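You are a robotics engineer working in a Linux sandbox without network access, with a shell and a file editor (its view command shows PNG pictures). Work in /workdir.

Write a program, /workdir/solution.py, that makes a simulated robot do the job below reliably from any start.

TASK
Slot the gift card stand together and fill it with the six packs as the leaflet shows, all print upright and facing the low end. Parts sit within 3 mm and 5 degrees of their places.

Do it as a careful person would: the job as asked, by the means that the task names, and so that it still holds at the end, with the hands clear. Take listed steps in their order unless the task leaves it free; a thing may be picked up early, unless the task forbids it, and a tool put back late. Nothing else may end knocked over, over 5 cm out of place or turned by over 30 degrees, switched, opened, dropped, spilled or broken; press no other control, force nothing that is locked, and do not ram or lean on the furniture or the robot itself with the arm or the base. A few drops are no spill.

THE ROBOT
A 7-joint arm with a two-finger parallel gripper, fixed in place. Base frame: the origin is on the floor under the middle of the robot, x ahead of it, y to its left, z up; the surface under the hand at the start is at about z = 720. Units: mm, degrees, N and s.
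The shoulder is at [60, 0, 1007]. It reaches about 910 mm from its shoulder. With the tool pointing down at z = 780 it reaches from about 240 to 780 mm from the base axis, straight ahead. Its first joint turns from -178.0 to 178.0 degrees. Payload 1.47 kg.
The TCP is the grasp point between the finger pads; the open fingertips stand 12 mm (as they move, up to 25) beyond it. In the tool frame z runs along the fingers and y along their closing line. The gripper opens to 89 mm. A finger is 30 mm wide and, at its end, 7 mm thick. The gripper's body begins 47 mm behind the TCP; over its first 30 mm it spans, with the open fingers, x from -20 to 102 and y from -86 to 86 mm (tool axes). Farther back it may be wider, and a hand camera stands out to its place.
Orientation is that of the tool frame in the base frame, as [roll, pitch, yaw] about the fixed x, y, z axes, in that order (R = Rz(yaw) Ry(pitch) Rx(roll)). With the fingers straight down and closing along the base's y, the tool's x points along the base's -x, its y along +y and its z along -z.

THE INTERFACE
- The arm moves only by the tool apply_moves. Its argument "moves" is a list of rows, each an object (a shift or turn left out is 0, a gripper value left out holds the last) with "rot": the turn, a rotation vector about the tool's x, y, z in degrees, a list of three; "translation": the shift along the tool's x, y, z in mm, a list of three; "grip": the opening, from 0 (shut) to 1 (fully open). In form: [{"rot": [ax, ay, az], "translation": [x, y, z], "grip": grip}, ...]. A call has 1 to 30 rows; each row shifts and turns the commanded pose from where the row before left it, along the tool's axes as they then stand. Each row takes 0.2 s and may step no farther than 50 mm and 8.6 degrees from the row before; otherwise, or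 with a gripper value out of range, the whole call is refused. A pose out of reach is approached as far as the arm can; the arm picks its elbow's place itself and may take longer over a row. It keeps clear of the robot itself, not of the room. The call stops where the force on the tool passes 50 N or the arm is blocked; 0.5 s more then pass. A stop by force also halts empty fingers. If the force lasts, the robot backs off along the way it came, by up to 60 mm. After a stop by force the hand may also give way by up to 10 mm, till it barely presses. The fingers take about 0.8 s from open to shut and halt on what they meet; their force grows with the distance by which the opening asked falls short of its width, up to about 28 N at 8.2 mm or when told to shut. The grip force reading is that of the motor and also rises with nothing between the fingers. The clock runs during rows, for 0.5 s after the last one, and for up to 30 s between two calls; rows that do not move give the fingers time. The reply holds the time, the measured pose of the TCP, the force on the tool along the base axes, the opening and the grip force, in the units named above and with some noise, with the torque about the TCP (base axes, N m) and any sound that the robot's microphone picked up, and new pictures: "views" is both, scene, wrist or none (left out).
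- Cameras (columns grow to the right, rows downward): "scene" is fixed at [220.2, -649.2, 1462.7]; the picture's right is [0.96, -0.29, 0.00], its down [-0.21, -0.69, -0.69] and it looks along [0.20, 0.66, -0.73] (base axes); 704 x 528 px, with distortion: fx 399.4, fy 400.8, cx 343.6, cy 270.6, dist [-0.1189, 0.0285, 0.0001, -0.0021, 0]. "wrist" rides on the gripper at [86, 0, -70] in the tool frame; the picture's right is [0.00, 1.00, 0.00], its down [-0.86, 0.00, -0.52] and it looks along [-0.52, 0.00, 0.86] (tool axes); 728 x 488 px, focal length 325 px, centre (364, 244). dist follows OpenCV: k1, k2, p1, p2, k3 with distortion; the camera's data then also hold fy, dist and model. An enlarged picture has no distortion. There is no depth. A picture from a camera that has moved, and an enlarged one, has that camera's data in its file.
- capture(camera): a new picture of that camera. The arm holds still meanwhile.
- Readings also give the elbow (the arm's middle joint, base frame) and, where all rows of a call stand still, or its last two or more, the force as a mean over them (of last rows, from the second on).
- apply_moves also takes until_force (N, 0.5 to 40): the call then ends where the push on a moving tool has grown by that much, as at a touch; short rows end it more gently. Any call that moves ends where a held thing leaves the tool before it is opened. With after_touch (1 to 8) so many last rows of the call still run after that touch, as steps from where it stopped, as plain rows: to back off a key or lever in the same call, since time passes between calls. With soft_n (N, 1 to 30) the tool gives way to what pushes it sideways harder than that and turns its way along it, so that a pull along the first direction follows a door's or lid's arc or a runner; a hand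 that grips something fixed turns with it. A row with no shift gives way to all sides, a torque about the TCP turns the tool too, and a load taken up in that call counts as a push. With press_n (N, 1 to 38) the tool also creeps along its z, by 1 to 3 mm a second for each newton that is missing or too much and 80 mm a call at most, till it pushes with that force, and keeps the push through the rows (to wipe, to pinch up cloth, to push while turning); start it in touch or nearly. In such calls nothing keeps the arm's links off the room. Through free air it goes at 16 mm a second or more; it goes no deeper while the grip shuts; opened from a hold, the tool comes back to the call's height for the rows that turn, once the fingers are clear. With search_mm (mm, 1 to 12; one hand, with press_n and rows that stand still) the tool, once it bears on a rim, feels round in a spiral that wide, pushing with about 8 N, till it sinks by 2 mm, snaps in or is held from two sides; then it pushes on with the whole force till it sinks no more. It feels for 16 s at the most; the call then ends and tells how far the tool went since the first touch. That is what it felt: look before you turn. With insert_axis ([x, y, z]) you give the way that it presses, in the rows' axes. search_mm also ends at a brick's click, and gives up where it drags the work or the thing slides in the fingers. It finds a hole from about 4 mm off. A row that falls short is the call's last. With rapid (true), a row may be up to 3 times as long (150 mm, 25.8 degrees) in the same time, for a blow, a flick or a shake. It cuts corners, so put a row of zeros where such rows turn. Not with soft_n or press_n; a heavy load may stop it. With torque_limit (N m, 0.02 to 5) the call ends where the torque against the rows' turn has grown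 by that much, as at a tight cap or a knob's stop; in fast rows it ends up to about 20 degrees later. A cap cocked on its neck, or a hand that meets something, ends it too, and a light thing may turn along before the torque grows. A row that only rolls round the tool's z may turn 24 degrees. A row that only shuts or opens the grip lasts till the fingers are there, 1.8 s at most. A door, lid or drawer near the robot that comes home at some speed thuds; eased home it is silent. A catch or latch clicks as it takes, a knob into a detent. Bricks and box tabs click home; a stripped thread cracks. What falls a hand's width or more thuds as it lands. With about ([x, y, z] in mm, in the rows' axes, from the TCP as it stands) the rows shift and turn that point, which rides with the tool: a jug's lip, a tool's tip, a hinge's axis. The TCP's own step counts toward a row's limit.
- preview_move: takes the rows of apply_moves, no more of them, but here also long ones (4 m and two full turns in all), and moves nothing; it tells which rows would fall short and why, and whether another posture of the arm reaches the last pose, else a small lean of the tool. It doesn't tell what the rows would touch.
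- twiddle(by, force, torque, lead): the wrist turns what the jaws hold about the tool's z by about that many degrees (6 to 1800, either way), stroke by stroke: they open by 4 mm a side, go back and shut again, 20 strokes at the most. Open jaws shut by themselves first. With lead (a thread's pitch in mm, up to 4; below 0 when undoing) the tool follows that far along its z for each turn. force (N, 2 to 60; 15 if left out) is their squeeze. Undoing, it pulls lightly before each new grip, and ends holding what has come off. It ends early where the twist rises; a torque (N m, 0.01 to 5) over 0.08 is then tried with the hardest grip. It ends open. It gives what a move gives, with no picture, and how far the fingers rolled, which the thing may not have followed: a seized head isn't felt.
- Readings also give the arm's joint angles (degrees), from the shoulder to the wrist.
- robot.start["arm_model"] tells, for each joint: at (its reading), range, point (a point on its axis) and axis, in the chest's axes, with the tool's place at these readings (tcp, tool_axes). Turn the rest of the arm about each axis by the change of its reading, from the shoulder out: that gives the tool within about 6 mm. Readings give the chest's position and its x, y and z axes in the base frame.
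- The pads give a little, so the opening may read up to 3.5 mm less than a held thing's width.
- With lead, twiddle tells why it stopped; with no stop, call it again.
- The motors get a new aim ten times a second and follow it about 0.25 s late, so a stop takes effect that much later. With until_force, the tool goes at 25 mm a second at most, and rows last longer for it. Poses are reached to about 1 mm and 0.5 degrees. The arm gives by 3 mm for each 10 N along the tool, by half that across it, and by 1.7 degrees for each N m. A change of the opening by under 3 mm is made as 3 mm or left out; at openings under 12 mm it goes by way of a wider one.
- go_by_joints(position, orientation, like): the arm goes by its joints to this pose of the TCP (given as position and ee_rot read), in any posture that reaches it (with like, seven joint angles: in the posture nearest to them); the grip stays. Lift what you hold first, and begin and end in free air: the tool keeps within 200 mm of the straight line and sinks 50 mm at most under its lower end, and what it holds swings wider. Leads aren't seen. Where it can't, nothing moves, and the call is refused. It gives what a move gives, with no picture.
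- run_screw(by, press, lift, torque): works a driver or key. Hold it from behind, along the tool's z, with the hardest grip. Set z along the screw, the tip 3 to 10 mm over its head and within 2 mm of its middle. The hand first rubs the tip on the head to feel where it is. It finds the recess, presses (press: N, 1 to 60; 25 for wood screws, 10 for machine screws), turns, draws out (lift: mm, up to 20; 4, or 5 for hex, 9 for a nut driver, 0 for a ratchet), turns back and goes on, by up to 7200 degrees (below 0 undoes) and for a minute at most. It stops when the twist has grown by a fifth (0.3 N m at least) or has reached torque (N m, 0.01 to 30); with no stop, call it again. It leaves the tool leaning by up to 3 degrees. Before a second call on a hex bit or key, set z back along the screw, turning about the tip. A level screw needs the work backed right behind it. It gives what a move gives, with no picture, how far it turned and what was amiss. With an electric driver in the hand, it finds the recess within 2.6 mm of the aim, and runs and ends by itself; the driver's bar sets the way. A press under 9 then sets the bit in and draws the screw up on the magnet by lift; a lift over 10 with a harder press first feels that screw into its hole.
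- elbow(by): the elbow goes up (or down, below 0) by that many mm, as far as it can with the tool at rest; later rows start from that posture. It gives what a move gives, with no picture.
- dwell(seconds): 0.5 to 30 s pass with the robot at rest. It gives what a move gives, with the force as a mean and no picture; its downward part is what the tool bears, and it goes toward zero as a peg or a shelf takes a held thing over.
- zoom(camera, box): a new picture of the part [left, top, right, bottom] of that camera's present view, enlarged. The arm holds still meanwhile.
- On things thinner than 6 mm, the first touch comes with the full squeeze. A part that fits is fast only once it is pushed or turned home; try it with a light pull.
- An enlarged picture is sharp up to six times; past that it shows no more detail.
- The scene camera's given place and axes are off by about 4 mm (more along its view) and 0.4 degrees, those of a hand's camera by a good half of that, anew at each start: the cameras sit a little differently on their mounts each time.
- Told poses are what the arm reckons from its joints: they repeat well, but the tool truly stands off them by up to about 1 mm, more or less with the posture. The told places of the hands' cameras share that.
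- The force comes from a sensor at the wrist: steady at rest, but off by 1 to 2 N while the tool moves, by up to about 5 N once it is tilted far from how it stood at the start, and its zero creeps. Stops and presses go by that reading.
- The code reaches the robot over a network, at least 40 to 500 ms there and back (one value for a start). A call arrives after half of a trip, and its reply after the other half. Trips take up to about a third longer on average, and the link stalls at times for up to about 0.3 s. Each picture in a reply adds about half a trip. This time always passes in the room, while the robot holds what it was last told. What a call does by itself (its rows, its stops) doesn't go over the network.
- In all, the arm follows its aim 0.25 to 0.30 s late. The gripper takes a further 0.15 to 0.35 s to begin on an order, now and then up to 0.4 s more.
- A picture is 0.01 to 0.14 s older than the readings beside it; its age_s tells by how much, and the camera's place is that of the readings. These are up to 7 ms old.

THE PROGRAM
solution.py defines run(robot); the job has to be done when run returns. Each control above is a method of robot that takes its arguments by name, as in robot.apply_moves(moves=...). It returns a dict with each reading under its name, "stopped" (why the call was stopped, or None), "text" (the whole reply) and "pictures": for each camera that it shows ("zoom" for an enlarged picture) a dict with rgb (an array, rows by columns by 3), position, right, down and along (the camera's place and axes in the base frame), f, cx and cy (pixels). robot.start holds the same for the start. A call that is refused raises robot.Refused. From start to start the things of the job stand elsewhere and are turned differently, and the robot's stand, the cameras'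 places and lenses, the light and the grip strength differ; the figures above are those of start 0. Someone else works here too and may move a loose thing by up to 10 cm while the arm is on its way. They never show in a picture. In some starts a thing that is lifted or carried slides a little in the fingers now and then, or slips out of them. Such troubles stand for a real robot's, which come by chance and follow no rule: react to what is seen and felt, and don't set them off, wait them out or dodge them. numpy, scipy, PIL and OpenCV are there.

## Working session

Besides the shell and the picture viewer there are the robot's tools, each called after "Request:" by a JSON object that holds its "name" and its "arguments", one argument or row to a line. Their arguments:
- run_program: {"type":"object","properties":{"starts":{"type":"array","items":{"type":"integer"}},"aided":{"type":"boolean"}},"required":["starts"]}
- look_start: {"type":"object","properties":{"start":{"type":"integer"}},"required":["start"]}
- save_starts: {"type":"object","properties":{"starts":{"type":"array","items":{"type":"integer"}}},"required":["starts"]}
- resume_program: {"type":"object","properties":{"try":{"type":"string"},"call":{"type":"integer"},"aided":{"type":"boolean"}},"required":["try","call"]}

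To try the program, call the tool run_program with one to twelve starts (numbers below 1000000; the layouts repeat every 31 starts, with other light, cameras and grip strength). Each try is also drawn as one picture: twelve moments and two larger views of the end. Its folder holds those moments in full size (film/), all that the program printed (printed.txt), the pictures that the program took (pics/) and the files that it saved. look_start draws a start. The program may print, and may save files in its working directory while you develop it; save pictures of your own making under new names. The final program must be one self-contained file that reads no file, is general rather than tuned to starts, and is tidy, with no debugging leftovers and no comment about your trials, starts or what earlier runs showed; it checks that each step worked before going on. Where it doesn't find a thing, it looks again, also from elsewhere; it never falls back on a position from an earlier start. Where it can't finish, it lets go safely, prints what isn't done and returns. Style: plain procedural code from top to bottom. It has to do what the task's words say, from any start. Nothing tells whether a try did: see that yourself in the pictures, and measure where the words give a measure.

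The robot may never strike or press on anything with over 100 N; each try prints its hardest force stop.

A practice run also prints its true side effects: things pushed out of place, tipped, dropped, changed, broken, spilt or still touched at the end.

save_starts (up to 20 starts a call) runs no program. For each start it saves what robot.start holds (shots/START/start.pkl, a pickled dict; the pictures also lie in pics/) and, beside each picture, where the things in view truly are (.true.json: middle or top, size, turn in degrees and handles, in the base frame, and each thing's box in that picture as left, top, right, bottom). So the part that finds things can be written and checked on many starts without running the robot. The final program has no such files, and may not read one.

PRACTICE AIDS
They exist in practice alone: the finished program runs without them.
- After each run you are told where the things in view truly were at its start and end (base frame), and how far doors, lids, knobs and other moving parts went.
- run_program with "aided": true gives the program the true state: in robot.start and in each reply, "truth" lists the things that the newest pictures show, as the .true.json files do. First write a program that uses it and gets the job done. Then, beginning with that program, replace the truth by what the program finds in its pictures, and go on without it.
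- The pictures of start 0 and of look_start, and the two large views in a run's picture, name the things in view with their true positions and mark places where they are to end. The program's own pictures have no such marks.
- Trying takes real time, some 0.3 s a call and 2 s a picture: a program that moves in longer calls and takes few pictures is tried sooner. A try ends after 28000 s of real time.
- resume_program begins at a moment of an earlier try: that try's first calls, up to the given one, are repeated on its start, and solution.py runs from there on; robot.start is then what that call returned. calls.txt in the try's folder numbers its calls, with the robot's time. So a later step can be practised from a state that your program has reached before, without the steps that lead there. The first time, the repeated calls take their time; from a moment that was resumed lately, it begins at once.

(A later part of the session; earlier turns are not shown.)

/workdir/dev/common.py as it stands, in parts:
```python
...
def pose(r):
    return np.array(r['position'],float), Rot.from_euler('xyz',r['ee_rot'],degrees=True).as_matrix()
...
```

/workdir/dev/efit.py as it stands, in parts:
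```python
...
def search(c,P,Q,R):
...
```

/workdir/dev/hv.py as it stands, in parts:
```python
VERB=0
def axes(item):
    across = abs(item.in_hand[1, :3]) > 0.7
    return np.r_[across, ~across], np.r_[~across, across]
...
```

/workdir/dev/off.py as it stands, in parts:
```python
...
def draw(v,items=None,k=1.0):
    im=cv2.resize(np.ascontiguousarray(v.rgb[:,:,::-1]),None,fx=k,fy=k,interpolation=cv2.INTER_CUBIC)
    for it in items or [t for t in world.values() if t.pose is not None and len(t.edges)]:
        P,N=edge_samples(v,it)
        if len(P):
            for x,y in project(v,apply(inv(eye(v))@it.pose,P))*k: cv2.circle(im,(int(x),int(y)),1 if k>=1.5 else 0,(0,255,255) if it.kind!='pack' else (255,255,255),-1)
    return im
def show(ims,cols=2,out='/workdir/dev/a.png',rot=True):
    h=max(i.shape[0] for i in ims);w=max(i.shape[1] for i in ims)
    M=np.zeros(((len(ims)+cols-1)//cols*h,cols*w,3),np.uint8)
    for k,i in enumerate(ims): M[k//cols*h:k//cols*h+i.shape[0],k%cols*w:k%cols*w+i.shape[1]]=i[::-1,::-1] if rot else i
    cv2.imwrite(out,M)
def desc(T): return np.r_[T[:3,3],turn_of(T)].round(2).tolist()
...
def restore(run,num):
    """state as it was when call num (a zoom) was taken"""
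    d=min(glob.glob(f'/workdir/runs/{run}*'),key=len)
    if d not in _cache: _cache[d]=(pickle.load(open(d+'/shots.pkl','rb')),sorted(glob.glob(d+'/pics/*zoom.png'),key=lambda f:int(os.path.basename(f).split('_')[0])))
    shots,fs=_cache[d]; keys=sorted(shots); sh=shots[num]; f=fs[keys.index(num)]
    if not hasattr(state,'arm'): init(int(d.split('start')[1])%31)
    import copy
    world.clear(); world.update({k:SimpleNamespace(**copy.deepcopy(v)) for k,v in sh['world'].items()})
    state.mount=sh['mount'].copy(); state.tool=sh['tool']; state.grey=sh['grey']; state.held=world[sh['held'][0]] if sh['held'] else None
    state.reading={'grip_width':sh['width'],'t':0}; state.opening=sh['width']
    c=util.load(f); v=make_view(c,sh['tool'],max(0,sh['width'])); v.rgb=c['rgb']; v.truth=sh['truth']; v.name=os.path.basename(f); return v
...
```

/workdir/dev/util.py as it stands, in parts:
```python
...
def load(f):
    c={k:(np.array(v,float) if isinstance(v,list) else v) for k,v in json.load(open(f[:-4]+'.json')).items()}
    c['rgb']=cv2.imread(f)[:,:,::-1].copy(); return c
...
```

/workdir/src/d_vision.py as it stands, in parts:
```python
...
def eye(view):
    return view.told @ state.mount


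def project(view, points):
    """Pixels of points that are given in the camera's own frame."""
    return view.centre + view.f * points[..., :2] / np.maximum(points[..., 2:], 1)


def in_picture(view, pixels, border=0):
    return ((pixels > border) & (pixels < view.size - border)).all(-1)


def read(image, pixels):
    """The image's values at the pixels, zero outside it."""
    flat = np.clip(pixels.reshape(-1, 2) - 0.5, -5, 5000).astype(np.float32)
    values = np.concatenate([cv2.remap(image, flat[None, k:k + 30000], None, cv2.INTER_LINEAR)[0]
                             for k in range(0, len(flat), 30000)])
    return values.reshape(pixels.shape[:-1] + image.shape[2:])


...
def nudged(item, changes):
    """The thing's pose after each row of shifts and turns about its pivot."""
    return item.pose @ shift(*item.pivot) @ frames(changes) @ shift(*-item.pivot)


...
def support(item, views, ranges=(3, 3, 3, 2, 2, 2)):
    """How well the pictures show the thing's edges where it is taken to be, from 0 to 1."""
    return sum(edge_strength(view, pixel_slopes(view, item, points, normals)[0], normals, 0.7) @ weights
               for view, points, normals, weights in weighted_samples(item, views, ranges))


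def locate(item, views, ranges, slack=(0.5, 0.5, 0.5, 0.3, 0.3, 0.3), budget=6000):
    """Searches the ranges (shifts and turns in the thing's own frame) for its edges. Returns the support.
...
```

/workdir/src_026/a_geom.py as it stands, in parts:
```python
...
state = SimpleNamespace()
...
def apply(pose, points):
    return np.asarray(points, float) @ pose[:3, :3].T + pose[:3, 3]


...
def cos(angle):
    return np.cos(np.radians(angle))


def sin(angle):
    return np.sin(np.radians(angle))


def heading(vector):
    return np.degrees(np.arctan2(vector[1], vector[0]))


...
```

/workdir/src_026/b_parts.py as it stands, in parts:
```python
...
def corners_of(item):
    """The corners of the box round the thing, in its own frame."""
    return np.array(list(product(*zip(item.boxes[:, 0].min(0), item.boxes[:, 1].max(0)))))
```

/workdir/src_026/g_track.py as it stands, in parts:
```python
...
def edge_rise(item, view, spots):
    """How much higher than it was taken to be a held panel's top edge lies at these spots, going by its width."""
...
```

View /workdir/dev/a.png

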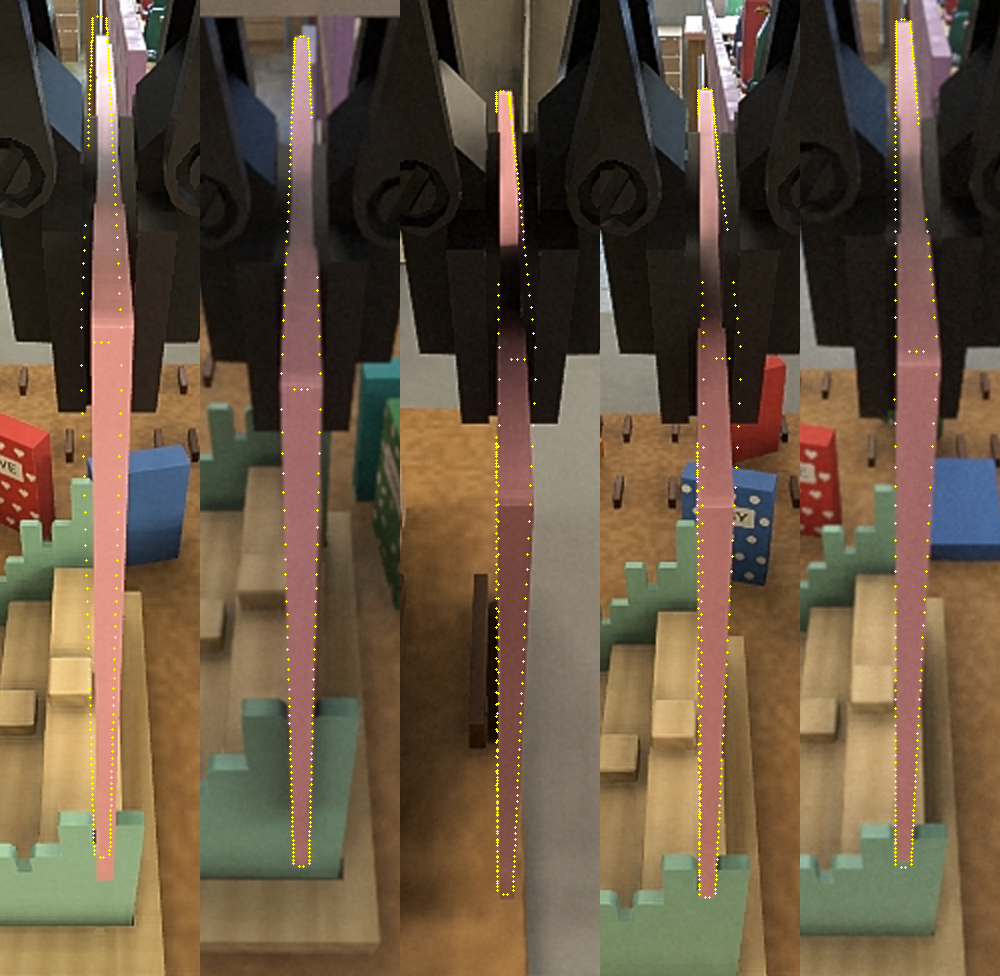

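```bash
cd /workdir/dev; cat >> hv.py <<'EOF'
def first_break(view, pixels):
    """The index along each line of pixels at which the colour first changes sharply, or NaN."""
    colour = np.log(read(view.image, pixels) + 25)
    reach = max(1, int(round(1 / np.median(norm(np.diff(pixels, axis=-2), axis=-1)))))
    steps = norm(np.roll(colour, reach, -2) - np.roll(colour, -reach, -2), axis=-1) * in_picture(view, pixels, 3)
    steps[..., :reach] = steps[..., -reach:] = 0
    index = np.arange(steps.shape[-1])
    first = (steps > THR).argmax(-1)[..., None]
    near = steps * ((index >= first - reach) & (index <= first + 3 * reach))
    weights = np.maximum(0, near - 0.7 * near.max(-1, keepdims=True))
    return np.where(steps.max(-1) > THR, (weights * index).sum(-1) / (weights.sum(-1) + 1e-9), np.nan)
THR=0.12; BIAS=0.0
def follow_rim(item, views):
    """Follows a held header, seen edge on, by the width of its rim and the sight line to its foot."""
    lens = apply(inv(item.pose), eye(views[0])[:3, 3])
    side = np.sign(lens[0])

    def sighted(view, angles, depths):
        points = lens * (1, 0, 1) - np.c_[side * cos(angles), 0 * angles, sin(angles)] * np.reshape(depths, (-1, 1))
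        return points, apply(inv(eye(view)) @ item.pose, points)

    low = np.arange(62, 88, 0.04)
    foot = 62 + 0.04 * first_break(views[1], project(views[1], sighted(views[1], low, 180)[1]))
    angles, rim = np.arange(24, 64, 0.5), []
    for view in views[1:]:
        points, seen = sighted(view, angles, 90)
        outward = np.arange(0, 40, 0.25)[:, None] * (1, 0)
        width = 0.25 * sum(first_break(view, project(view, seen)[:, None] + way * outward) for way in (1, -1)) - BIAS
        ratio = 4 * view.f / seen[:, 2] / width
        rim += [point for point in lens + (points - lens * (1, 0, 1)) * ratio[:, None] if np.isfinite(point).all()]
    rim = np.array(rim)

    def moved(change):
        return nudged(item, np.array([[change[0], 0, change[1], 0, change[2], 0]]))[0]

    def misfit(change):
        local = apply(inv(moved(change)) @ item.pose, rim)
        ray = lens - apply(inv(item.pose) @ moved(change), (90 * side, 0, 0))
        return np.r_[np.maximum(side * local[:, 0] - 90, local[:, 2] - 152), change / 20,
                     np.full(30, np.nan_to_num(3 * (heading((side * ray[0], ray[2])) - foot)))]
    fit=least_squares(misfit, np.zeros(3), loss="soft_l1")
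    fit=least_squares(misfit, fit.x, loss="cauchy")
    if VERB: print(foot,len(rim),fit.x.round(1),np.mean(abs(fit.fun[:len(rim)])<1.5)); state.rim=apply(item.pose,rim)
    item.pose = moved(fit.x)
def fitJ(item,views):
    sideways,sliding=axes(item)
    follow_rim(item,views)
    locate(item, views, sideways * (2, 2, 2, 1, 1, 1), np.zeros(6))
    return support(item,views,sliding*8)
EOF
cat > h9.py <<'EOF'
from off import *
refs={r[:2]:r for r in pickle.load(open('/tmp/holdref0.pkl','rb'))+pickle.load(open('/tmp/holdref1.pkl','rb'))}
exec(open('hv.py').read()); VERB=1
ims=[]
for (run,n),r in sorted(refs.items()):
    if r[2]!='header': continue
    ref=r[3]
    vs=[restore(run,m) for m in (n+2,n+1,n)][::-1]; it=state.held; p0=it.pose.copy()
    print(run,n,end=' '); follow_rim(it,vs); print('      ',desc(inv(ref)@it.pose))
    im=np.full((300,300,3),255,np.uint8); P=apply(inv(ref),state.rim)
    f=lambda p:(int((p[0]-30)*4),int((165-p[2])*4))
    cv2.polylines(im,[np.array([f(p) for p in [(0,0,152),(90,0,152),(90,0,0)]])],False,(0,0,255))
    for p in P: cv2.circle(im,f(p),1,(0,0,0),-1)
    ims.append(im)
show(ims,6,rot=False)
EOF
python3 h9.py | paste - - | sed 's/, /,/g; s/  */ /g'
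```

```text
022_start1 109 75.88146455252229 78 [-0.7 0.1 -2.7] 0.7564102564102564	 [0.43,0.47,2.47,0.09,0.52,0.47]
022_start11 91 73.53612276260351 77 [1.4 2.4 0.5] 0.9090909090909091	 [0.34,0.46,2.03,-0.03,0.29,-0.3]
022_start2 94 74.04530624353042 79 [2.7 2.2 0.5] 0.7974683544303798	 [0.36,-0.68,2.1,-0.11,0.35,-0.17]
022_start24 124 73.70202857338323 78 [1.6 1.1 1.3] 0.8333333333333334	 [-1.43,-0.16,2.79,0.03,1.21,0.03]
022_start4 97 75.21170888662238 73 [ 1.8 0.9 -2. ] 0.9863013698630136	 [0.3,-0.85,0.8,0.12,0.07,0.06]
022_start4 116 72.40579264826648 78 [1.9 1.5 0.7] 0.9743589743589743	 [0.27,-0.18,2.24,-0.08,0.53,-0.07]
023_start1 108 73.8371449081609 78 [0.6 2. 0.4] 0.8846153846153846	 [0.42,0.53,2.37,0.11,0.44,0.46]
023_start24 158 75.47078994912957 77 [-0.7 -0.1 -2.5] 0.948051948051948	 [-1.63,-0.28,2.93,0.1,1.3,0.37]
023_start24 162 72.50888723371304 80 [1.4 1.3 0.4] 0.925	 [0.46,-0.02,2.17,-0.05,0.45,0.05]
023_start4 113 73.39311510378607 79 [2. 2. 0.6] 0.9873417721518988	 [0.45,0.33,2.28,0.01,0.47,0.01]
024_start1 108 75.61063483442534 76 [ 1.9 -8.6 -0. ] 0.8026315789473685	 [0.53,0.63,2.43,0.05,0.14,0.26]
024_start23 127 74.43259272856609 76 [ 0.2 0.8 -1.3] 0.7236842105263158	 [-0.44,1.2,2.08,0.11,0.62,0.19]
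024_start24 148 73.9308944865582 79 [1.9 2.4 1. ] 0.8987341772151899	 [-1.33,-0.08,3.02,-0.01,0.98,0.02]
024_start29 120 73.57026149041184 75 [2.3 2.1 0.6] 0.7466666666666667	 [0.38,-0.46,2.26,-0.05,0.47,-0.08]
024_start4 112 73.25470631745858 69 [2. 1.3 0.7] 0.855072463768116	 [0.4,-0.41,2.17,-0.02,0.43,0.03]
025_start15 127 72.86979282173172 78 [0.1 1.4 0.8] 0.8974358974358975	 [-1.79,0.52,2.18,0.08,0.85,-0.11]
025_start19 110 73.3605243650747 64 [1. 2. 0.7] 0.84375	 [-1.26,-1.44,2.48,-0.13,1.18,0.64]
025_start21 113 74.71217729058513 78 [1.7 2.1 0.6] 0.8076923076923077	 [0.23,-0.12,1.98,-0.01,0.38,-0.05]
025_start22 146 73.8191355635808 79 [1.8 1.3 0.8] 0.9367088607594937	 [-0.98,0.12,2.06,0.02,0.61,-0.09]
025_start30 555 74.20831872048653 68 [1.8 2.9 0.5] 0.9558823529411765	 [0.48,-0.1,2.94,0.03,0.59,0.02]
026_start31 112 74.24673795259365 69 [0.3 2.3 0.5] 0.8840579710144928	 [0.4,0.52,2.54,0.0,0.51,-0.1]
026_start36 113 74.17370155974656 78 [1.3 2.2 0.5] 0.8846153846153846	 [0.33,-0.47,2.45,-0.01,0.48,0.13]
026_start38 117 74.15876520869838 75 [1.6 1.9 0.6] 0.8133333333333334	 [0.36,-0.37,2.87,-0.09,0.58,-0.0]
026_start49 134 73.63065103654894 75 [1.8 1.8 0.6] 0.84	 [0.45,0.68,2.9,0.15,0.62,0.17]
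026_start51 115 73.40754877190547 73 [1.9 2.7 0.6] 0.9041095890410958	 [-1.32,-0.15,2.53,-0.03,0.81,-0.0]
026_start52 151 76.12985656197785 75 [ 6.3 -13.1 0.3] 0.7866666666666666	 [0.55,0.4,3.15,-0.03,-0.05,0.03]
026_start52 155 71.55169141691616 75 [ 7.6 -7.5 5.1] 0.8133333333333334	 [0.72,0.18,3.24,-0.02,-0.16,-0.02]
026_start52 181 71.72145424726696 75 [ 7.6 -7.2 4.7] 0.7466666666666667	 [0.66,-0.51,2.83,-0.2,-0.08,0.2]
026_start52 185 71.58712512326882 76 [ 7.5 -7.7 5. ] 0.8289473684210527	 [0.47,0.18,2.88,-0.07,0.02,0.02]
026_start52 191 nan 75 [ 8.3 -7.8 3.2] 0.9466666666666667	 [3.96,-0.61,0.2,-0.18,-1.43,0.16]
```

View /workdir/dev/a.png

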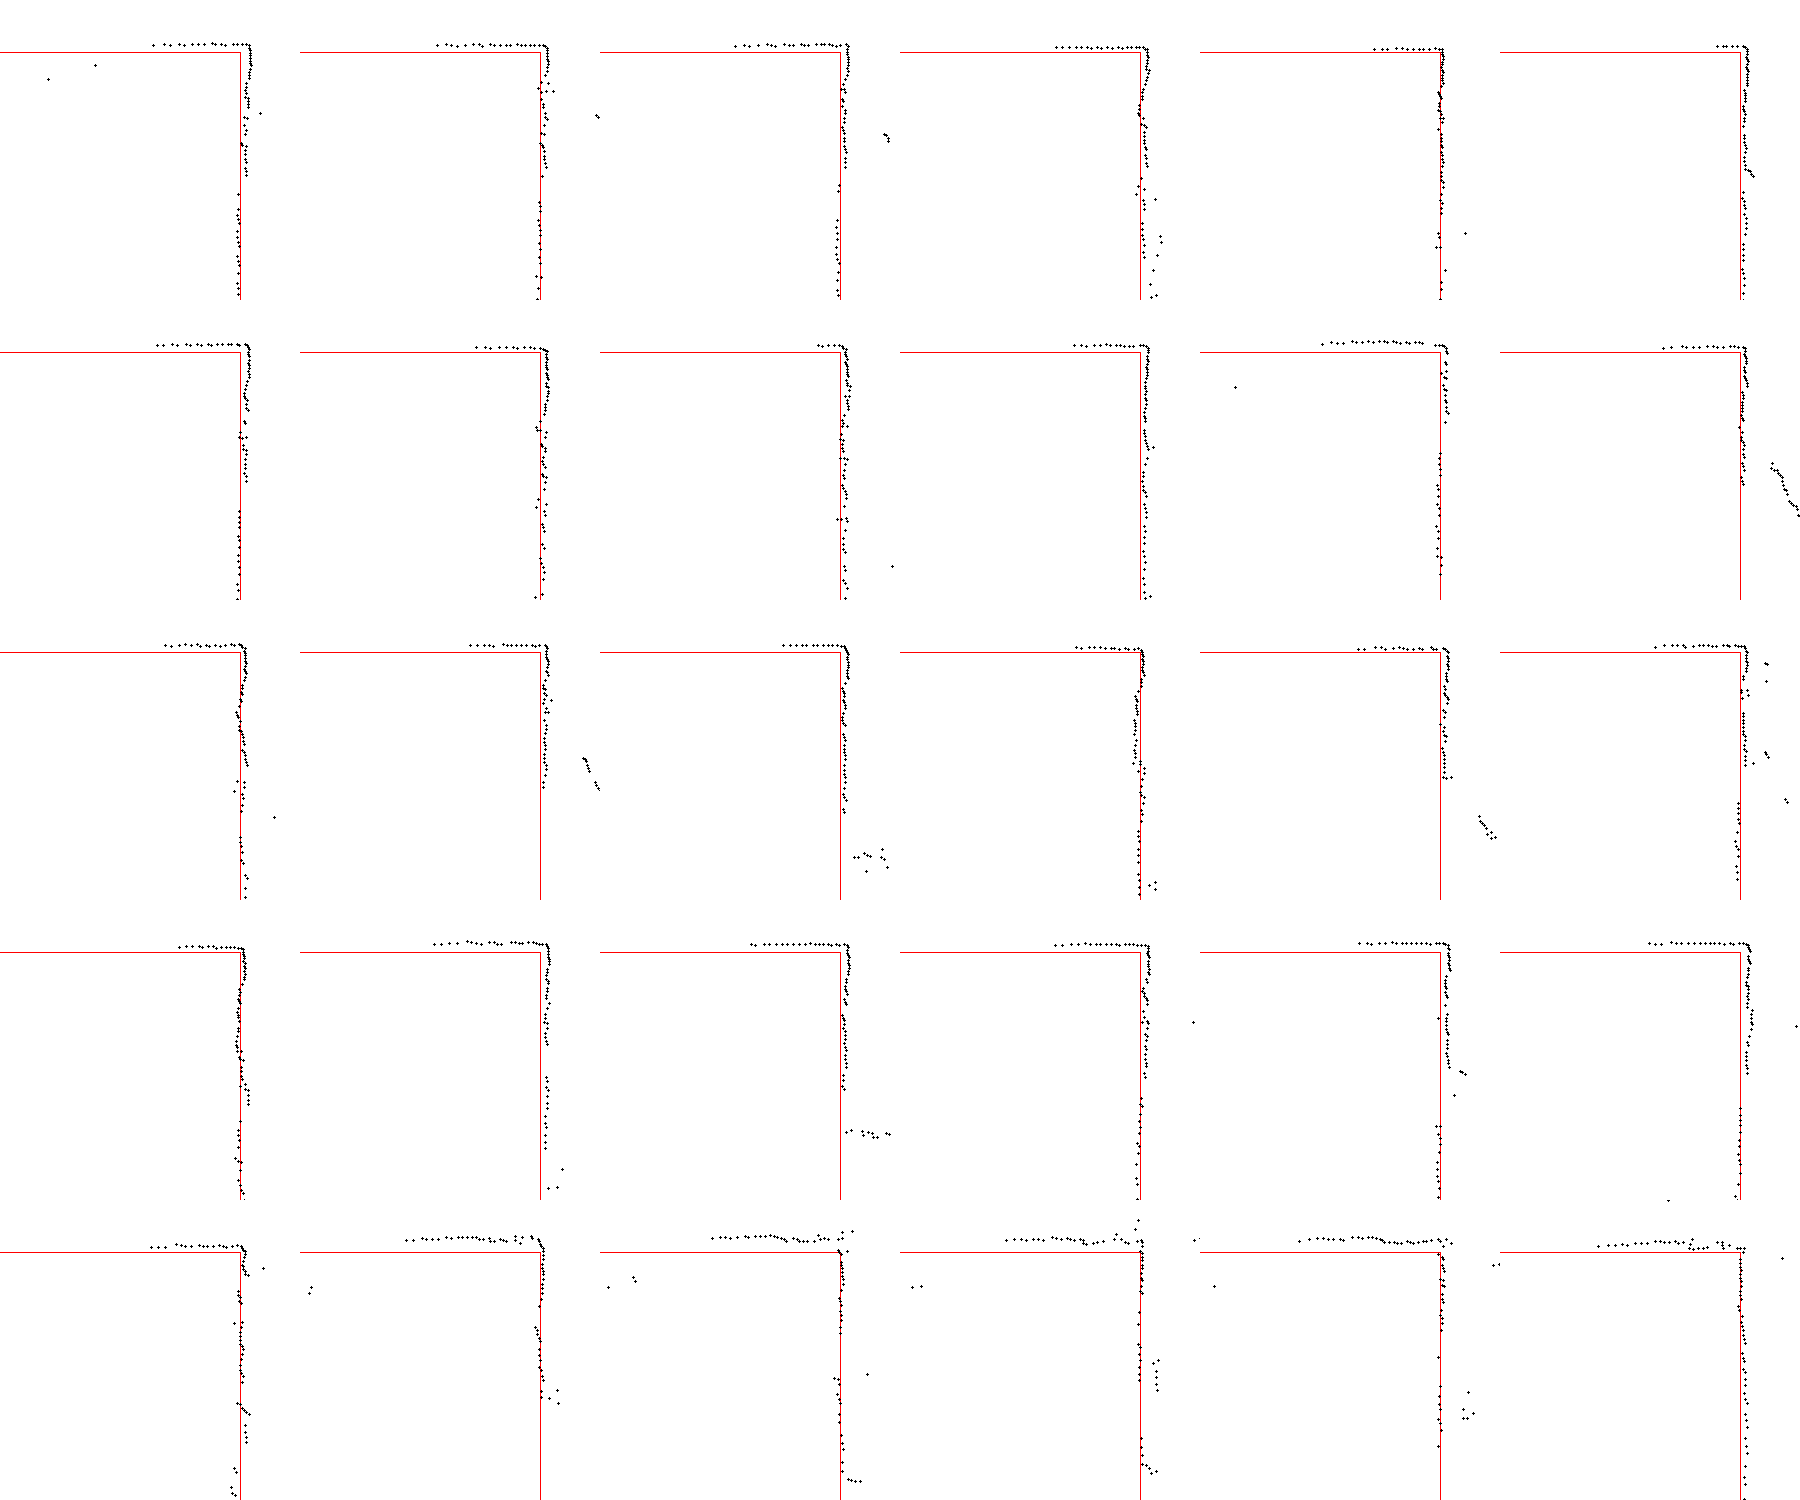

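```bash
cd /workdir/dev; cat >> hv.py <<'EOF'
def first_break(view, starts, way, length):
    """How many pixels along the way from each start the colour first changes sharply; NaN where it does not."""
    offsets = np.arange(-1, length, 0.25)
    pixels = starts[:, None] + offsets[:, None] * way
    colour = sum(read(view.image, pixels + side * way[::-1] * (1, -1)) for side in (-1.5, 0, 1.5))
    steps = norm(colour[:, 8:] - colour[:, :-8], axis=2) / colour[:, :-8].mean(2).clip(1) * in_picture(view, pixels[:, 4:-4], 3)
    offsets, sharp = offsets[4:-4], steps > THR
    near = steps * (abs(offsets - offsets[sharp.argmax(1), None] - 1.5) < 2.5)
    weights = np.maximum(0, near - 0.7 * near.max(1, keepdims=True)) + 1e-12
    return np.where(sharp.any(1), weights @ offsets / weights.sum(1), np.nan)


def rim_points(item, view, spots):
    """Where a held panel's rim lies on the sight lines through these spots of its own frame, going by its width."""
    to_camera = inv(eye(view)) @ item.pose
    seen = apply(to_camera, spots)
    width = sum(first_break(view, project(view, seen), np.array([way, 0]), 5 * view.f / seen[:, 2].min()) for way in (1, -1))
    points = apply(inv(to_camera), seen * (4 * view.f / seen[:, 2] / np.maximum(1, width - BIAS))[:, None])
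    return points[np.isfinite(width)]
THR=0.1;BIAS=0.65
def follow_rim(item, views):
    """Follows a held header, seen edge on, by the width of its rim and the sight line to its foot."""
    to_camera = inv(eye(views[0])) @ item.pose
    lens = inv(to_camera)[:3, 3]
    side = np.sign(lens[0])
    angles = np.arange(24, 64, 0.5)
    spots = lens * (1, 0, 1) - 90 * np.c_[side * cos(angles), 0 * angles, sin(angles)]
    rim = np.vstack([rim_points(item, view, spots) for view in views])
    start, end = project(views[0], apply(to_camera, [(90 * side, 0, 70), (90 * side, 0, 0)]))
    down = (end - start) / norm(end - start)
    foot = first_break(views[0], start[None], down, 300)[0]

    def moved(change):
        return nudged(item, np.array([[change[0], 0, change[1], 0, change[2], 0]]))[0]

    def misfit(change):
        local = apply(inv(moved(change)) @ item.pose, rim)
        corner = project(views[0], apply(inv(eye(views[0])) @ moved(change), (90 * side, 0, 0)))
        return np.r_[np.maximum(side * local[:, 0] - 90, local[:, 2] - 152), change / 20,
                     np.full(30, np.nan_to_num((corner - start) @ down - foot) / 3)]
    fit=least_squares(misfit, np.zeros(3), loss="soft_l1")
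    fit=least_squares(misfit, fit.x, loss="cauchy")
    if VERB: print(round(foot,1),len(rim),fit.x.round(1),round(np.mean(abs(fit.fun[:len(rim)])<1.5),2)); state.rim=apply(item.pose,rim)
    item.pose = moved(fit.x)
def fitJ(item,views):
    sideways,sliding=axes(item)
    follow_rim(item,views[1:])
    locate(item, views, sideways * (2, 2, 2, 1, 1, 1), np.zeros(6))
    return support(item,views,sliding*8)
EOF
sed -i 's/follow_rim(it,vs)/follow_rim(it,vs[1:])/' h9.py
python3 h9.py | paste - - | sed 's/, /,/g; s/  */ /g'
```

```text
022_start1 109 137.7 79 [-1.8 -0.6 -3.2] 0.58	 [0.43,0.47,1.47,0.09,-0.01,0.47]
022_start11 91 118.6 79 [ 0.2 1.8 -0. ] 0.78	 [0.31,0.46,0.95,-0.03,-0.25,-0.3]
022_start2 94 124.8 79 [ 1.4 1.5 -0.1] 0.68	 [0.33,-0.68,1.06,-0.11,-0.21,-0.17]
022_start24 124 116.6 79 [0.9 0.7 1.1] 0.81	 [-1.54,-0.16,2.18,0.03,0.93,0.03]
022_start4 97 147.1 79 [ 0.8 0.3 -2.4] 0.96	 [0.15,-0.84,-0.11,0.12,-0.33,0.06]
022_start4 116 138.0 79 [0.9 0.8 0.4] 0.99	 [0.03,-0.18,1.28,-0.08,0.22,-0.07]
023_start1 108 117.7 79 [-0.5 1.4 -0. ] 0.61	 [0.42,0.53,1.41,0.11,-0.05,0.46]
023_start24 158 141.2 79 [-1.6 -0.7 -2.9] 0.9	 [-1.77,-0.28,2.09,0.1,0.94,0.37]
023_start24 162 138.8 79 [0.5 0.7 0.1] 0.92	 [0.25,-0.02,1.29,-0.05,0.14,0.05]
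023_start4 113 125.4 79 [1.1 1.4 0.3] 0.99	 [0.24,0.33,1.47,0.01,0.15,0.01]
024_start1 108 137.3 79 [ 0.9 -9.3 -0.5] 0.78	 [0.47,0.63,1.35,0.05,-0.32,0.26]
024_start23 127 134.1 79 [-1. -0.1 -1.8] 0.91	 [-0.63,1.21,0.93,0.12,0.15,0.19]
024_start24 148 118.5 79 [1.1 1.9 0.7] 0.94	 [-1.48,-0.08,2.36,-0.01,0.67,0.02]
024_start29 120 126.1 79 [1.1 1.4 0.1] 0.92	 [0.22,-0.46,1.22,-0.06,0.0,-0.08]
024_start4 112 128.3 79 [1. 0.7 0.3] 0.87	 [0.25,-0.41,1.27,-0.02,0.05,0.03]
025_start15 127 117.1 79 [-0.8 0.9 0.4] 0.86	 [-1.95,0.52,1.46,0.08,0.5,-0.11]
025_start19 110 117.2 78 [0.3 1.7 0.4] 0.73	 [-1.36,-1.44,1.93,-0.13,0.92,0.64]
025_start21 113 120.2 79 [0.8 1.7 0.2] 0.76	 [0.22,-0.12,1.27,-0.01,-0.01,-0.05]
025_start22 146 125.6 79 [1. 0.9 0.5] 0.94	 [-1.14,0.12,1.45,0.02,0.32,-0.09]
025_start30 555 116.0 79 [0.9 2.6 0.2] 0.96	 [0.34,-0.1,2.34,0.03,0.27,0.02]
026_start31 112 112.0 79 [-0.8 1.7 0.1] 0.89	 [0.29,0.52,1.58,0.0,0.05,-0.1]
026_start36 113 119.1 79 [0.2 1.7 0. ] 0.75	 [0.33,-0.47,1.56,-0.01,0.01,0.13]
026_start38 117 121.4 78 [0.8 1.5 0.2] 0.73	 [0.38,-0.37,2.28,-0.09,0.21,-0.0]
026_start49 134 121.6 79 [0.8 1.2 0.2] 0.77	 [0.39,0.68,1.97,0.15,0.21,0.17]
026_start51 115 121.3 79 [0.8 2.2 0.1] 0.84	 [-1.37,-0.15,1.67,-0.03,0.33,-0.0]
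026_start52 151 160.9 79 [ 5.4 -14.2 0. ] 0.73	 [0.35,0.4,1.86,-0.03,-0.36,0.03]
026_start52 155 140.8 79 [ 6.5 -8.4 4.7] 0.82	 [0.53,0.18,1.93,-0.02,-0.55,-0.02]
026_start52 181 142.9 79 [ 6.5 -8. 4.4] 0.81	 [0.45,-0.51,1.61,-0.2,-0.45,0.2]
026_start52 185 142.6 78 [ 6.4 -8.6 4.5] 0.87	 [0.36,0.18,1.54,-0.07,-0.43,0.02]
026_start52 191 146.8 77 [ 7.3 -7.7 4.3] 0.9	 [0.38,-0.62,1.03,-0.18,-0.27,0.16]
```

```bash
cd /workdir/dev; python3 - <<'EOF'
s=open('hv.py').read()
s=s.replace("for side in (-1.5, 0, 1.5))\n","for side in (-1.5, 0, 1.5)) ** POW\n").replace("THR=0.1;BIAS=0.65","THR=0.1;BIAS=0.65;POW=1")
open('hv.py','w').write(s)
EOF
cat > h10.py <<'EOF'
from off import *
refs={r[:2]:r for r in pickle.load(open('/tmp/holdref0.pkl','rb'))+pickle.load(open('/tmp/holdref1.pkl','rb'))}
cases={c[:2]:c for c in pickle.load(open('/tmp/holdcases.pkl','rb'))}
exec(open('hv.py').read())
res={}
for (run,n),c in sorted(cases.items()):
    if c[2]!='header': continue
    vs=[restore(run,m) for m in (n+2,n+1,n)][::-1]; it=state.held; p0=it.pose.copy(); mid=corners_of(it).mean(0)
    for POW,BIAS,THR in ((1,0.65,.1),(1,1.2,.1),(1.5,0.3,.15),(2,0,.2),(2,0.3,.2),(2.2,0,.3)):
        it.pose=p0.copy(); follow_rim(it,vs[1:]); e=apply(inv(p0)@it.pose,mid)-mid-c[3]
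        tilt=np.degrees(np.arcsin(it.pose[2,0]*np.sign(it.pivot[0])))
        res.setdefault((POW,BIAS,THR),[]).append((e[0]*np.sign(it.pivot[0]),e[2],tilt if c[4]==0 else np.nan))
for k,v in res.items():
    v=np.array(v); print(k,len(v),'median',np.nanmedian(v,0).round(2),'sd',np.nanstd(v,0).round(2),'max',np.nanmax(abs(v),0).round(1))
v=np.array(res[2,0,.2]); ks=[k for k,c in sorted(cases.items()) if c[2]=='header']
for k,e in zip(ks,v):
    if abs(e[0])>2 or abs(e[1]-1)>2.5: print(k,e.round(1))
EOF
python3 h10.py
```

```text
(1, 0.65, 0.1) 116 median [ 0.19  2.63 -0.24] sd [6.91 5.16 6.1 ] max [50.1 43.  34.6]
(1, 1.2, 0.1) 116 median [-0.38  1.65  0.1 ] sd [6.92 6.15 6.77] max [49.  41.1 34.1]
(1.5, 0.3, 0.15) 116 median [ 0.48  3.2  -0.43] sd [6.88 5.15 6.11] max [50.2 43.3 34.6]
(2, 0, 0.2) 116 median [ 0.72  3.74 -0.61] sd [6.96 5.21 6.11] max [50.3 43.5 34.6]
(2, 0.3, 0.2) 116 median [ 0.44  3.19 -0.43] sd [6.99 5.21 6.1 ] max [50.1 42.9 34.6]
(2.2, 0, 0.3) 116 median [ 0.81  3.87 -0.64] sd [6.84 5.05 6.01] max [50.9 43.8 34.9]
('022_start1', 109) [0.2 3.9 nan]
('022_start1', 128) [ 0.6  4.2 -0.5]
('022_start11', 91) [ 1.7  3.8 -0.3]
('022_start11', 110) [ 2.7  4.1 -0.4]
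('022_start12', 101) [ 0.3  4.5 -0.7]
('022_start12', 105) [ 0.6  3.9 -0. ]
('022_start12', 120) [ 0.3  4.5 -0.7]
('022_start2', 94) [ 1.   4.  -0.3]
('022_start2', 98) [ 1.3  3.9 -0.3]
('022_start2', 113) [ 1.4  4.6 -0.9]
('022_start24', 120) [ 1.   5.6 -0.8]
('022_start24', 124) [1.5 5.9 nan]
('022_start24', 139) [ 1.1  6.2 -1.4]
('022_start4', 97) [0.5 3.6 nan]
('022_start4', 116) [ 1.   3.6 -0.8]
('022_start6', 131) [ 43.7  13.9 -30.9]
('022_start6', 135) [ 1.  5. nan]
('022_start6', 150) [ 1.8  4.9 -0.8]
('022_start8', 91) [ 50.3   9.2 -34.6]
('022_start8', 95) [ 0.9  4.2 -0.7]
('022_start8', 110) [ 0.8  4.2 -0.9]
('023_start1', 112) [ 0.8  3.9 -0.5]
('023_start1', 127) [ 0.8  3.8 -0.5]
('023_start24', 158) [1.2 4.  nan]
('023_start24', 162) [1.4 4.3 nan]
('023_start24', 177) [ 1.3  5.3 -0.9]
('023_start4', 113) [ 1.3  3.8 -0.7]
('024_start1', 112) [-1.3 43.5  nan]
('024_start1', 127) [-2.3 41.7 29.2]
('024_start14', 128) [ 0.3  3.7 -0.4]
('024_start24', 144) [ 0.9  4.5 -1. ]
('024_start24', 148) [ 0.9  4.6 -1. ]
('024_start24', 163) [ 0.9  4.6 -1.1]
('024_start29', 120) [ 1.8  3.7 -0.7]
('024_start29', 139) [ 1.3  3.6 -0.6]
('025_start15', 112) [ 0.4  3.6 -0.7]
('025_start16', 113) [1.4 3.6 nan]
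('025_start16', 128) [ 1.4  4.  -0.6]
('025_start17', 206) [ 37.8   5.6 -29. ]
('025_start17', 210) [ 0.2  3.9 -0.7]
('025_start17', 225) [ 0.3  4.1 -0.8]
('025_start19', 110) [-0.3  4.  -0.7]
('025_start19', 114) [-0.7  4.2 -0.9]
('025_start19', 129) [-0.2  4.7 -0.8]
('025_start26', 125) [ 0.5  3.7 -0.6]
('025_start26', 144) [ 0.2  4.  -0.6]
('025_start30', 536) [ 1.5  3.8 -0.4]
('025_start30', 540) [ 1.   3.6 -0.3]
('025_start30', 555) [ 2.   4.5 -0.9]
('026_start17', 112) [ 0.   3.9 -0.6]
('026_start17', 116) [-0.3  3.8 -0.7]
('026_start17', 131) [-0.1  3.6 -0.7]
('026_start30', 113) [ 1.5  3.5 -0.5]
('026_start30', 132) [ 1.3  4.5 -0.5]
('026_start31', 112) [ 0.7  3.6 -0.6]
('026_start31', 116) [ 0.3  4.1 -0.6]
('026_start31', 131) [ 0.8  4.4 -0.7]
('026_start34', 123) [ 1.4  3.8 -0.6]
('026_start34', 127) [ 1.4  3.7 -0.5]
('026_start38', 113) [ 0.3  4.1 -0.6]
('026_start38', 117) [ 0.8  4.2 -0.7]
('026_start38', 132) [ 1.2  4.  -0.6]
('026_start47', 146) [ 0.3  3.5 -0.6]
('026_start47', 150) [-0.4  4.4 -0.5]
('026_start47', 165) [ 0.5  4.4 -0.7]
('026_start49', 134) [ 2.5  4.  -0.6]
('026_start49', 138) [ 1.9  4.  -0.5]
('026_start49', 153) [ 2.4  4.7 -0.5]
('026_start52', 151) [-0.3  4.2 -0.3]
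('026_start52', 155) [0.  3.8 nan]
('026_start52', 181) [0.2 4.3 nan]
('026_start52', 185) [0.3 3.7 nan]
('026_start52', 191) [1.3 3.5 nan]
```

```bash
cd /workdir/dev; python3 - <<'EOF'
s=open('hv.py').read()
s=s.replace("/ colour[:, :-8].mean(2).clip(1) *","/ colour[:, :1].mean(2).clip(1) *")
open('hv.py','w').write(s)
s=open('h10.py').read()
s=s.replace("((1,0.65,.1),(1,1.2,.1),(1.5,0.3,.15),(2,0,.2),(2,0.3,.2),(2.2,0,.3))","((1,0.65,.1),(1,0.65,.15),(1,0.65,.2),(1,1,.15))").replace("res[2,0,.2]","res[1,0.65,.15]").replace("np.nanstd(v,0)","np.nanmedian(abs(v-np.nanmedian(v,0)),0)")
open('h10.py','w').write(s)
EOF
python3 h10.py
cat > h11.py <<'EOF'
from off import *
exec(open('hv.py').read()); VERB=1; THR=.15
ims=[]
for run,n in (('022_start6',131),('022_start8',91),('025_start17',206),('024_start1',112),('024_start1',127)):
    vs=[restore(run,m) for m in (n+2,n+1,n)][::-1]; it=state.held
    ims.append(draw(vs[0],[it],2)[:,628:828]); follow_rim(it,vs[1:])
show(ims,5)
EOF
python3 h11.py
```

```text
(1, 0.65, 0.1) 116 median [-0.3   1.62 -0.07] sd [0.52 0.49 0.13] max [48.8 41.3 34.1]
(1, 0.65, 0.15) 116 median [-0.26  1.7  -0.1 ] sd [0.55 0.5  0.13] max [65.8 41.  34.5]
(1, 0.65, 0.2) 116 median [-0.23  1.71 -0.12] sd [0.58 0.49 0.13] max [67.7 41.2 34.6]
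(1, 1, 0.15) 116 median [-0.63  1.09  0.1 ] sd [0.57 0.5  0.13] max [66.5 40.4 35.1]
('022_start24', 120) [-0.   3.6 -0.4]
('022_start24', 124) [0.5 3.9 nan]
('022_start24', 139) [ 0.2  4.3 -1. ]
('022_start6', 131) [ 43.8  14.2 -30.9]
('022_start6', 135) [0.2 3.5 nan]
('022_start6', 150) [ 1.2  3.6 -0.4]
('022_start8', 91) [ 65.8  -4.5 -34.5]
('024_start1', 112) [-2.1 41.   nan]
('024_start1', 127) [-4.4 33.7 28.1]
('025_start17', 206) [ 39.4  14.  -28.4]
121.1 68 [ 64.1 -14.9  30.6] 0.19
182.4 76 [ 85.2 -37.8  34.4] 0.12
118.9 73 [ 58.5 -12.9  28.4] 0.15
112.1 74 [-29.2  52.  -27.6] 0.16
105.9 58 [-32.4  45.8 -28. ] 0.16
```

View /workdir/dev/a.png

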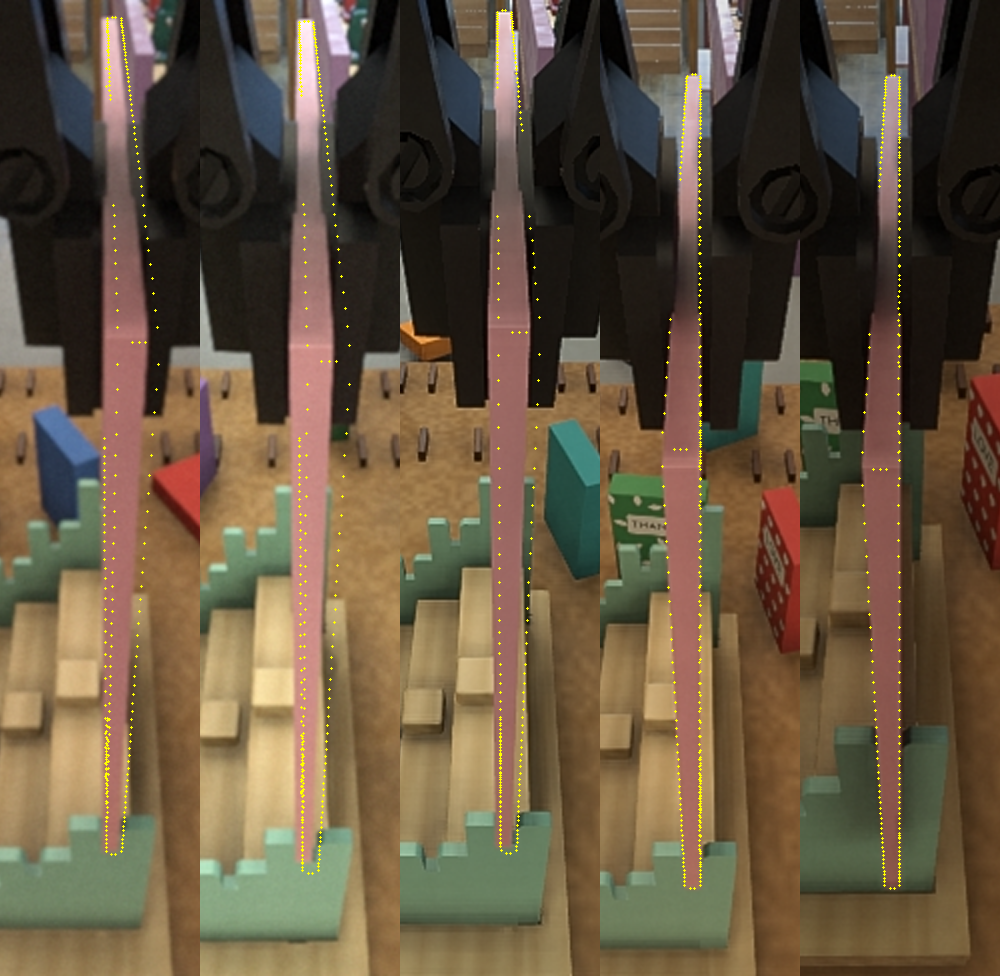

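```bash
cd /workdir/dev; python3 - <<'EOF'
s=open('hv.py').read()
s=s.replace("""    seen = apply(to_camera, spots)
    width = sum(first_break""","""    seen = apply(to_camera, np.vstack([spots + (0, y, 0) for y in (-1, 0, 1)]))
    width = sum(first_break""")
s=s.replace("""    points = apply(inv(to_camera), seen * (4 * view.f / seen[:, 2] / np.maximum(1, width - BIAS))[:, None])
    return points[np.isfinite(width)]""","""    ratio = 4 * view.f / seen[:, 2] / np.maximum(1, width - BIAS)
    return apply(inv(to_camera), seen * ratio[:, None])[(ratio > 0.5) & (ratio < 1.8)]""")
s=s.replace("angles = np.arange(24, 64, 0.5)\n","angles = np.arange(24, 64)\n")
open('hv.py','w').write(s)
s=open('h10.py').read()
s=s.replace("((1,0.65,.1),(1,0.65,.15),(1,0.65,.2),(1,1,.15))","((1,1,.1),(1,1,.15),(1,1,.2))").replace("res[1,0.65,.15]","res[1,1,.15]")
open('h10.py','w').write(s)
EOF
python3 h10.py; python3 h11.py
```

```text
(1, 1, 0.1) 116 median [-0.69  1.01  0.12] sd [0.55 0.5  0.14] max [2.3 3.6 0.8]
(1, 1, 0.15) 116 median [-0.68  1.05  0.12] sd [0.56 0.49 0.14] max [8.3 7.1 6.5]
(1, 1, 0.2) 116 median [-0.57  1.13  0.09] sd [0.59 0.5  0.15] max [ 9.6 10.4  6.8]
('022_start24', 139) [-0.2  3.7 -0.8]
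('022_start8', 91) [ 8.3 -7.1  6.5]
('025_start15', 108) [-2.1 -0.  -0. ]
('025_start28', 108) [-2.   0.7  0. ]
('025_start28', 112) [-2.   0.3  0.1]
('025_start28', 127) [-2.3  0.3  0.3]
('026_start51', 115) [-2.   0.5  0.1]
121.1 88 [1.4 2.  0.7] 0.73
182.4 82 [-0.3 -3.7 -6.4] 0.65
118.9 88 [-1.4 -0.   0. ] 0.82
112.1 97 [ 0.5 -0.6  0.3] 0.88
105.9 69 [ 0.1  1.1 -0.1] 0.99
```

```bash
cd /workdir/dev; cat > h12.py <<'EOF'
"""dividers: old rise against the new width measure, and the truth"""
from off import *
exec(open('hv.py').read()); BIAS=.65; THR=.1
out=[]
for d in sorted(glob.glob('/workdir/runs/02[4-6]*')):
    run=os.path.basename(d); shots=pickle.load(open(d+'/shots.pkl','rb'))
    for n in sorted(shots):
        s=shots[n]
        if not s['held'] or s['world'][s['held'][0]]['kind'] not in('divider','front') or not (n-1 in shots and shots[n-1]['held']): continue
        v=restore(run,n); it=state.held
        side=np.sign(it.pivot[0]); top=it.boxes[:,1,2].max(); spots=np.array([(side*x,0,top) for x in range(10,31)])
        old=edge_rise(it,v,spots); P=rim_points(it,v,spots); new=np.median(P[:,2]-top) if len(P) else np.nan
        out.append((old,new,len(P)))
        if abs(old-new)>1.5 or abs(old)>2.5 or not len(P): print(run,n,it.kind,round(old,1),round(new,1),len(P))
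o=np.array(out); print(len(o),np.nanmedian(o,0),np.nanstd(o[:,0]-o[:,1]))
EOF
python3 h12.py; cd ..; python3 - <<'EOF'
import glob,re,numpy as np
res={}
for f in glob.glob('runs/02[56]*/log.txt'):
    cur=None
    for l in open(f):
        m=re.search(r'(PART|ASIDE|NUDGE) (left side|right side|header|\w+)',l)
        if m: cur=m.group(2); cur='side' if 'side' in cur else 'header' if cur=='header' else 'pack'
        m=re.search(r'hold (\d\.\d+)',l)
        if m: res.setdefault(cur,[]).append(float(m.group(1)))
for k,v in res.items(): print(k,len(v),np.percentile(v,[0,1,3,10,25,50,90]))
EOF
```

```text
024_start1 151 divider -3.0 -2.9 63
024_start1 231 front -9.0 -8.9 63
024_start1 239 front 2.8 2.8 63
024_start23 170 divider -19.0 -19.1 63
024_start23 193 divider 6.5 6.3 63
024_start23 205 divider -6.3 -6.4 63
025_start17 283 divider -5.3 nan 0
025_start17 286 divider 3.3 3.5 63
025_start17 383 divider -1.1 22.4 30
025_start17 397 divider -4.3 -4.2 63
025_start26 176 divider 2.5 2.3 63
026_start34 229 front -5.8 -5.9 63
026_start38 251 front -6.7 -6.9 63
026_start47 252 front -2.5 -2.4 63
236 [ 0.69382009  0.69167321 63.        ] 1.5439079824629611
side 145 [0.64   0.6444 0.66   0.67   0.69   0.71   0.75  ]
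header 65 [0.53   0.5492 0.5692 0.658  0.71   0.75   0.79  ]
pack 374 [0.55   0.6192 0.6519 0.7    0.76   0.81   0.877 ]
```

```bash
cd /workdir/dev; cat > h13.py <<'EOF'
from off import *
ims=[]
for n in (283,383):
    v=restore('025_start17',n); it=state.held; ims.append(draw(v,[it],1))
show(ims,2)
EOF
python3 h13.py
```

```text
(no output)
```

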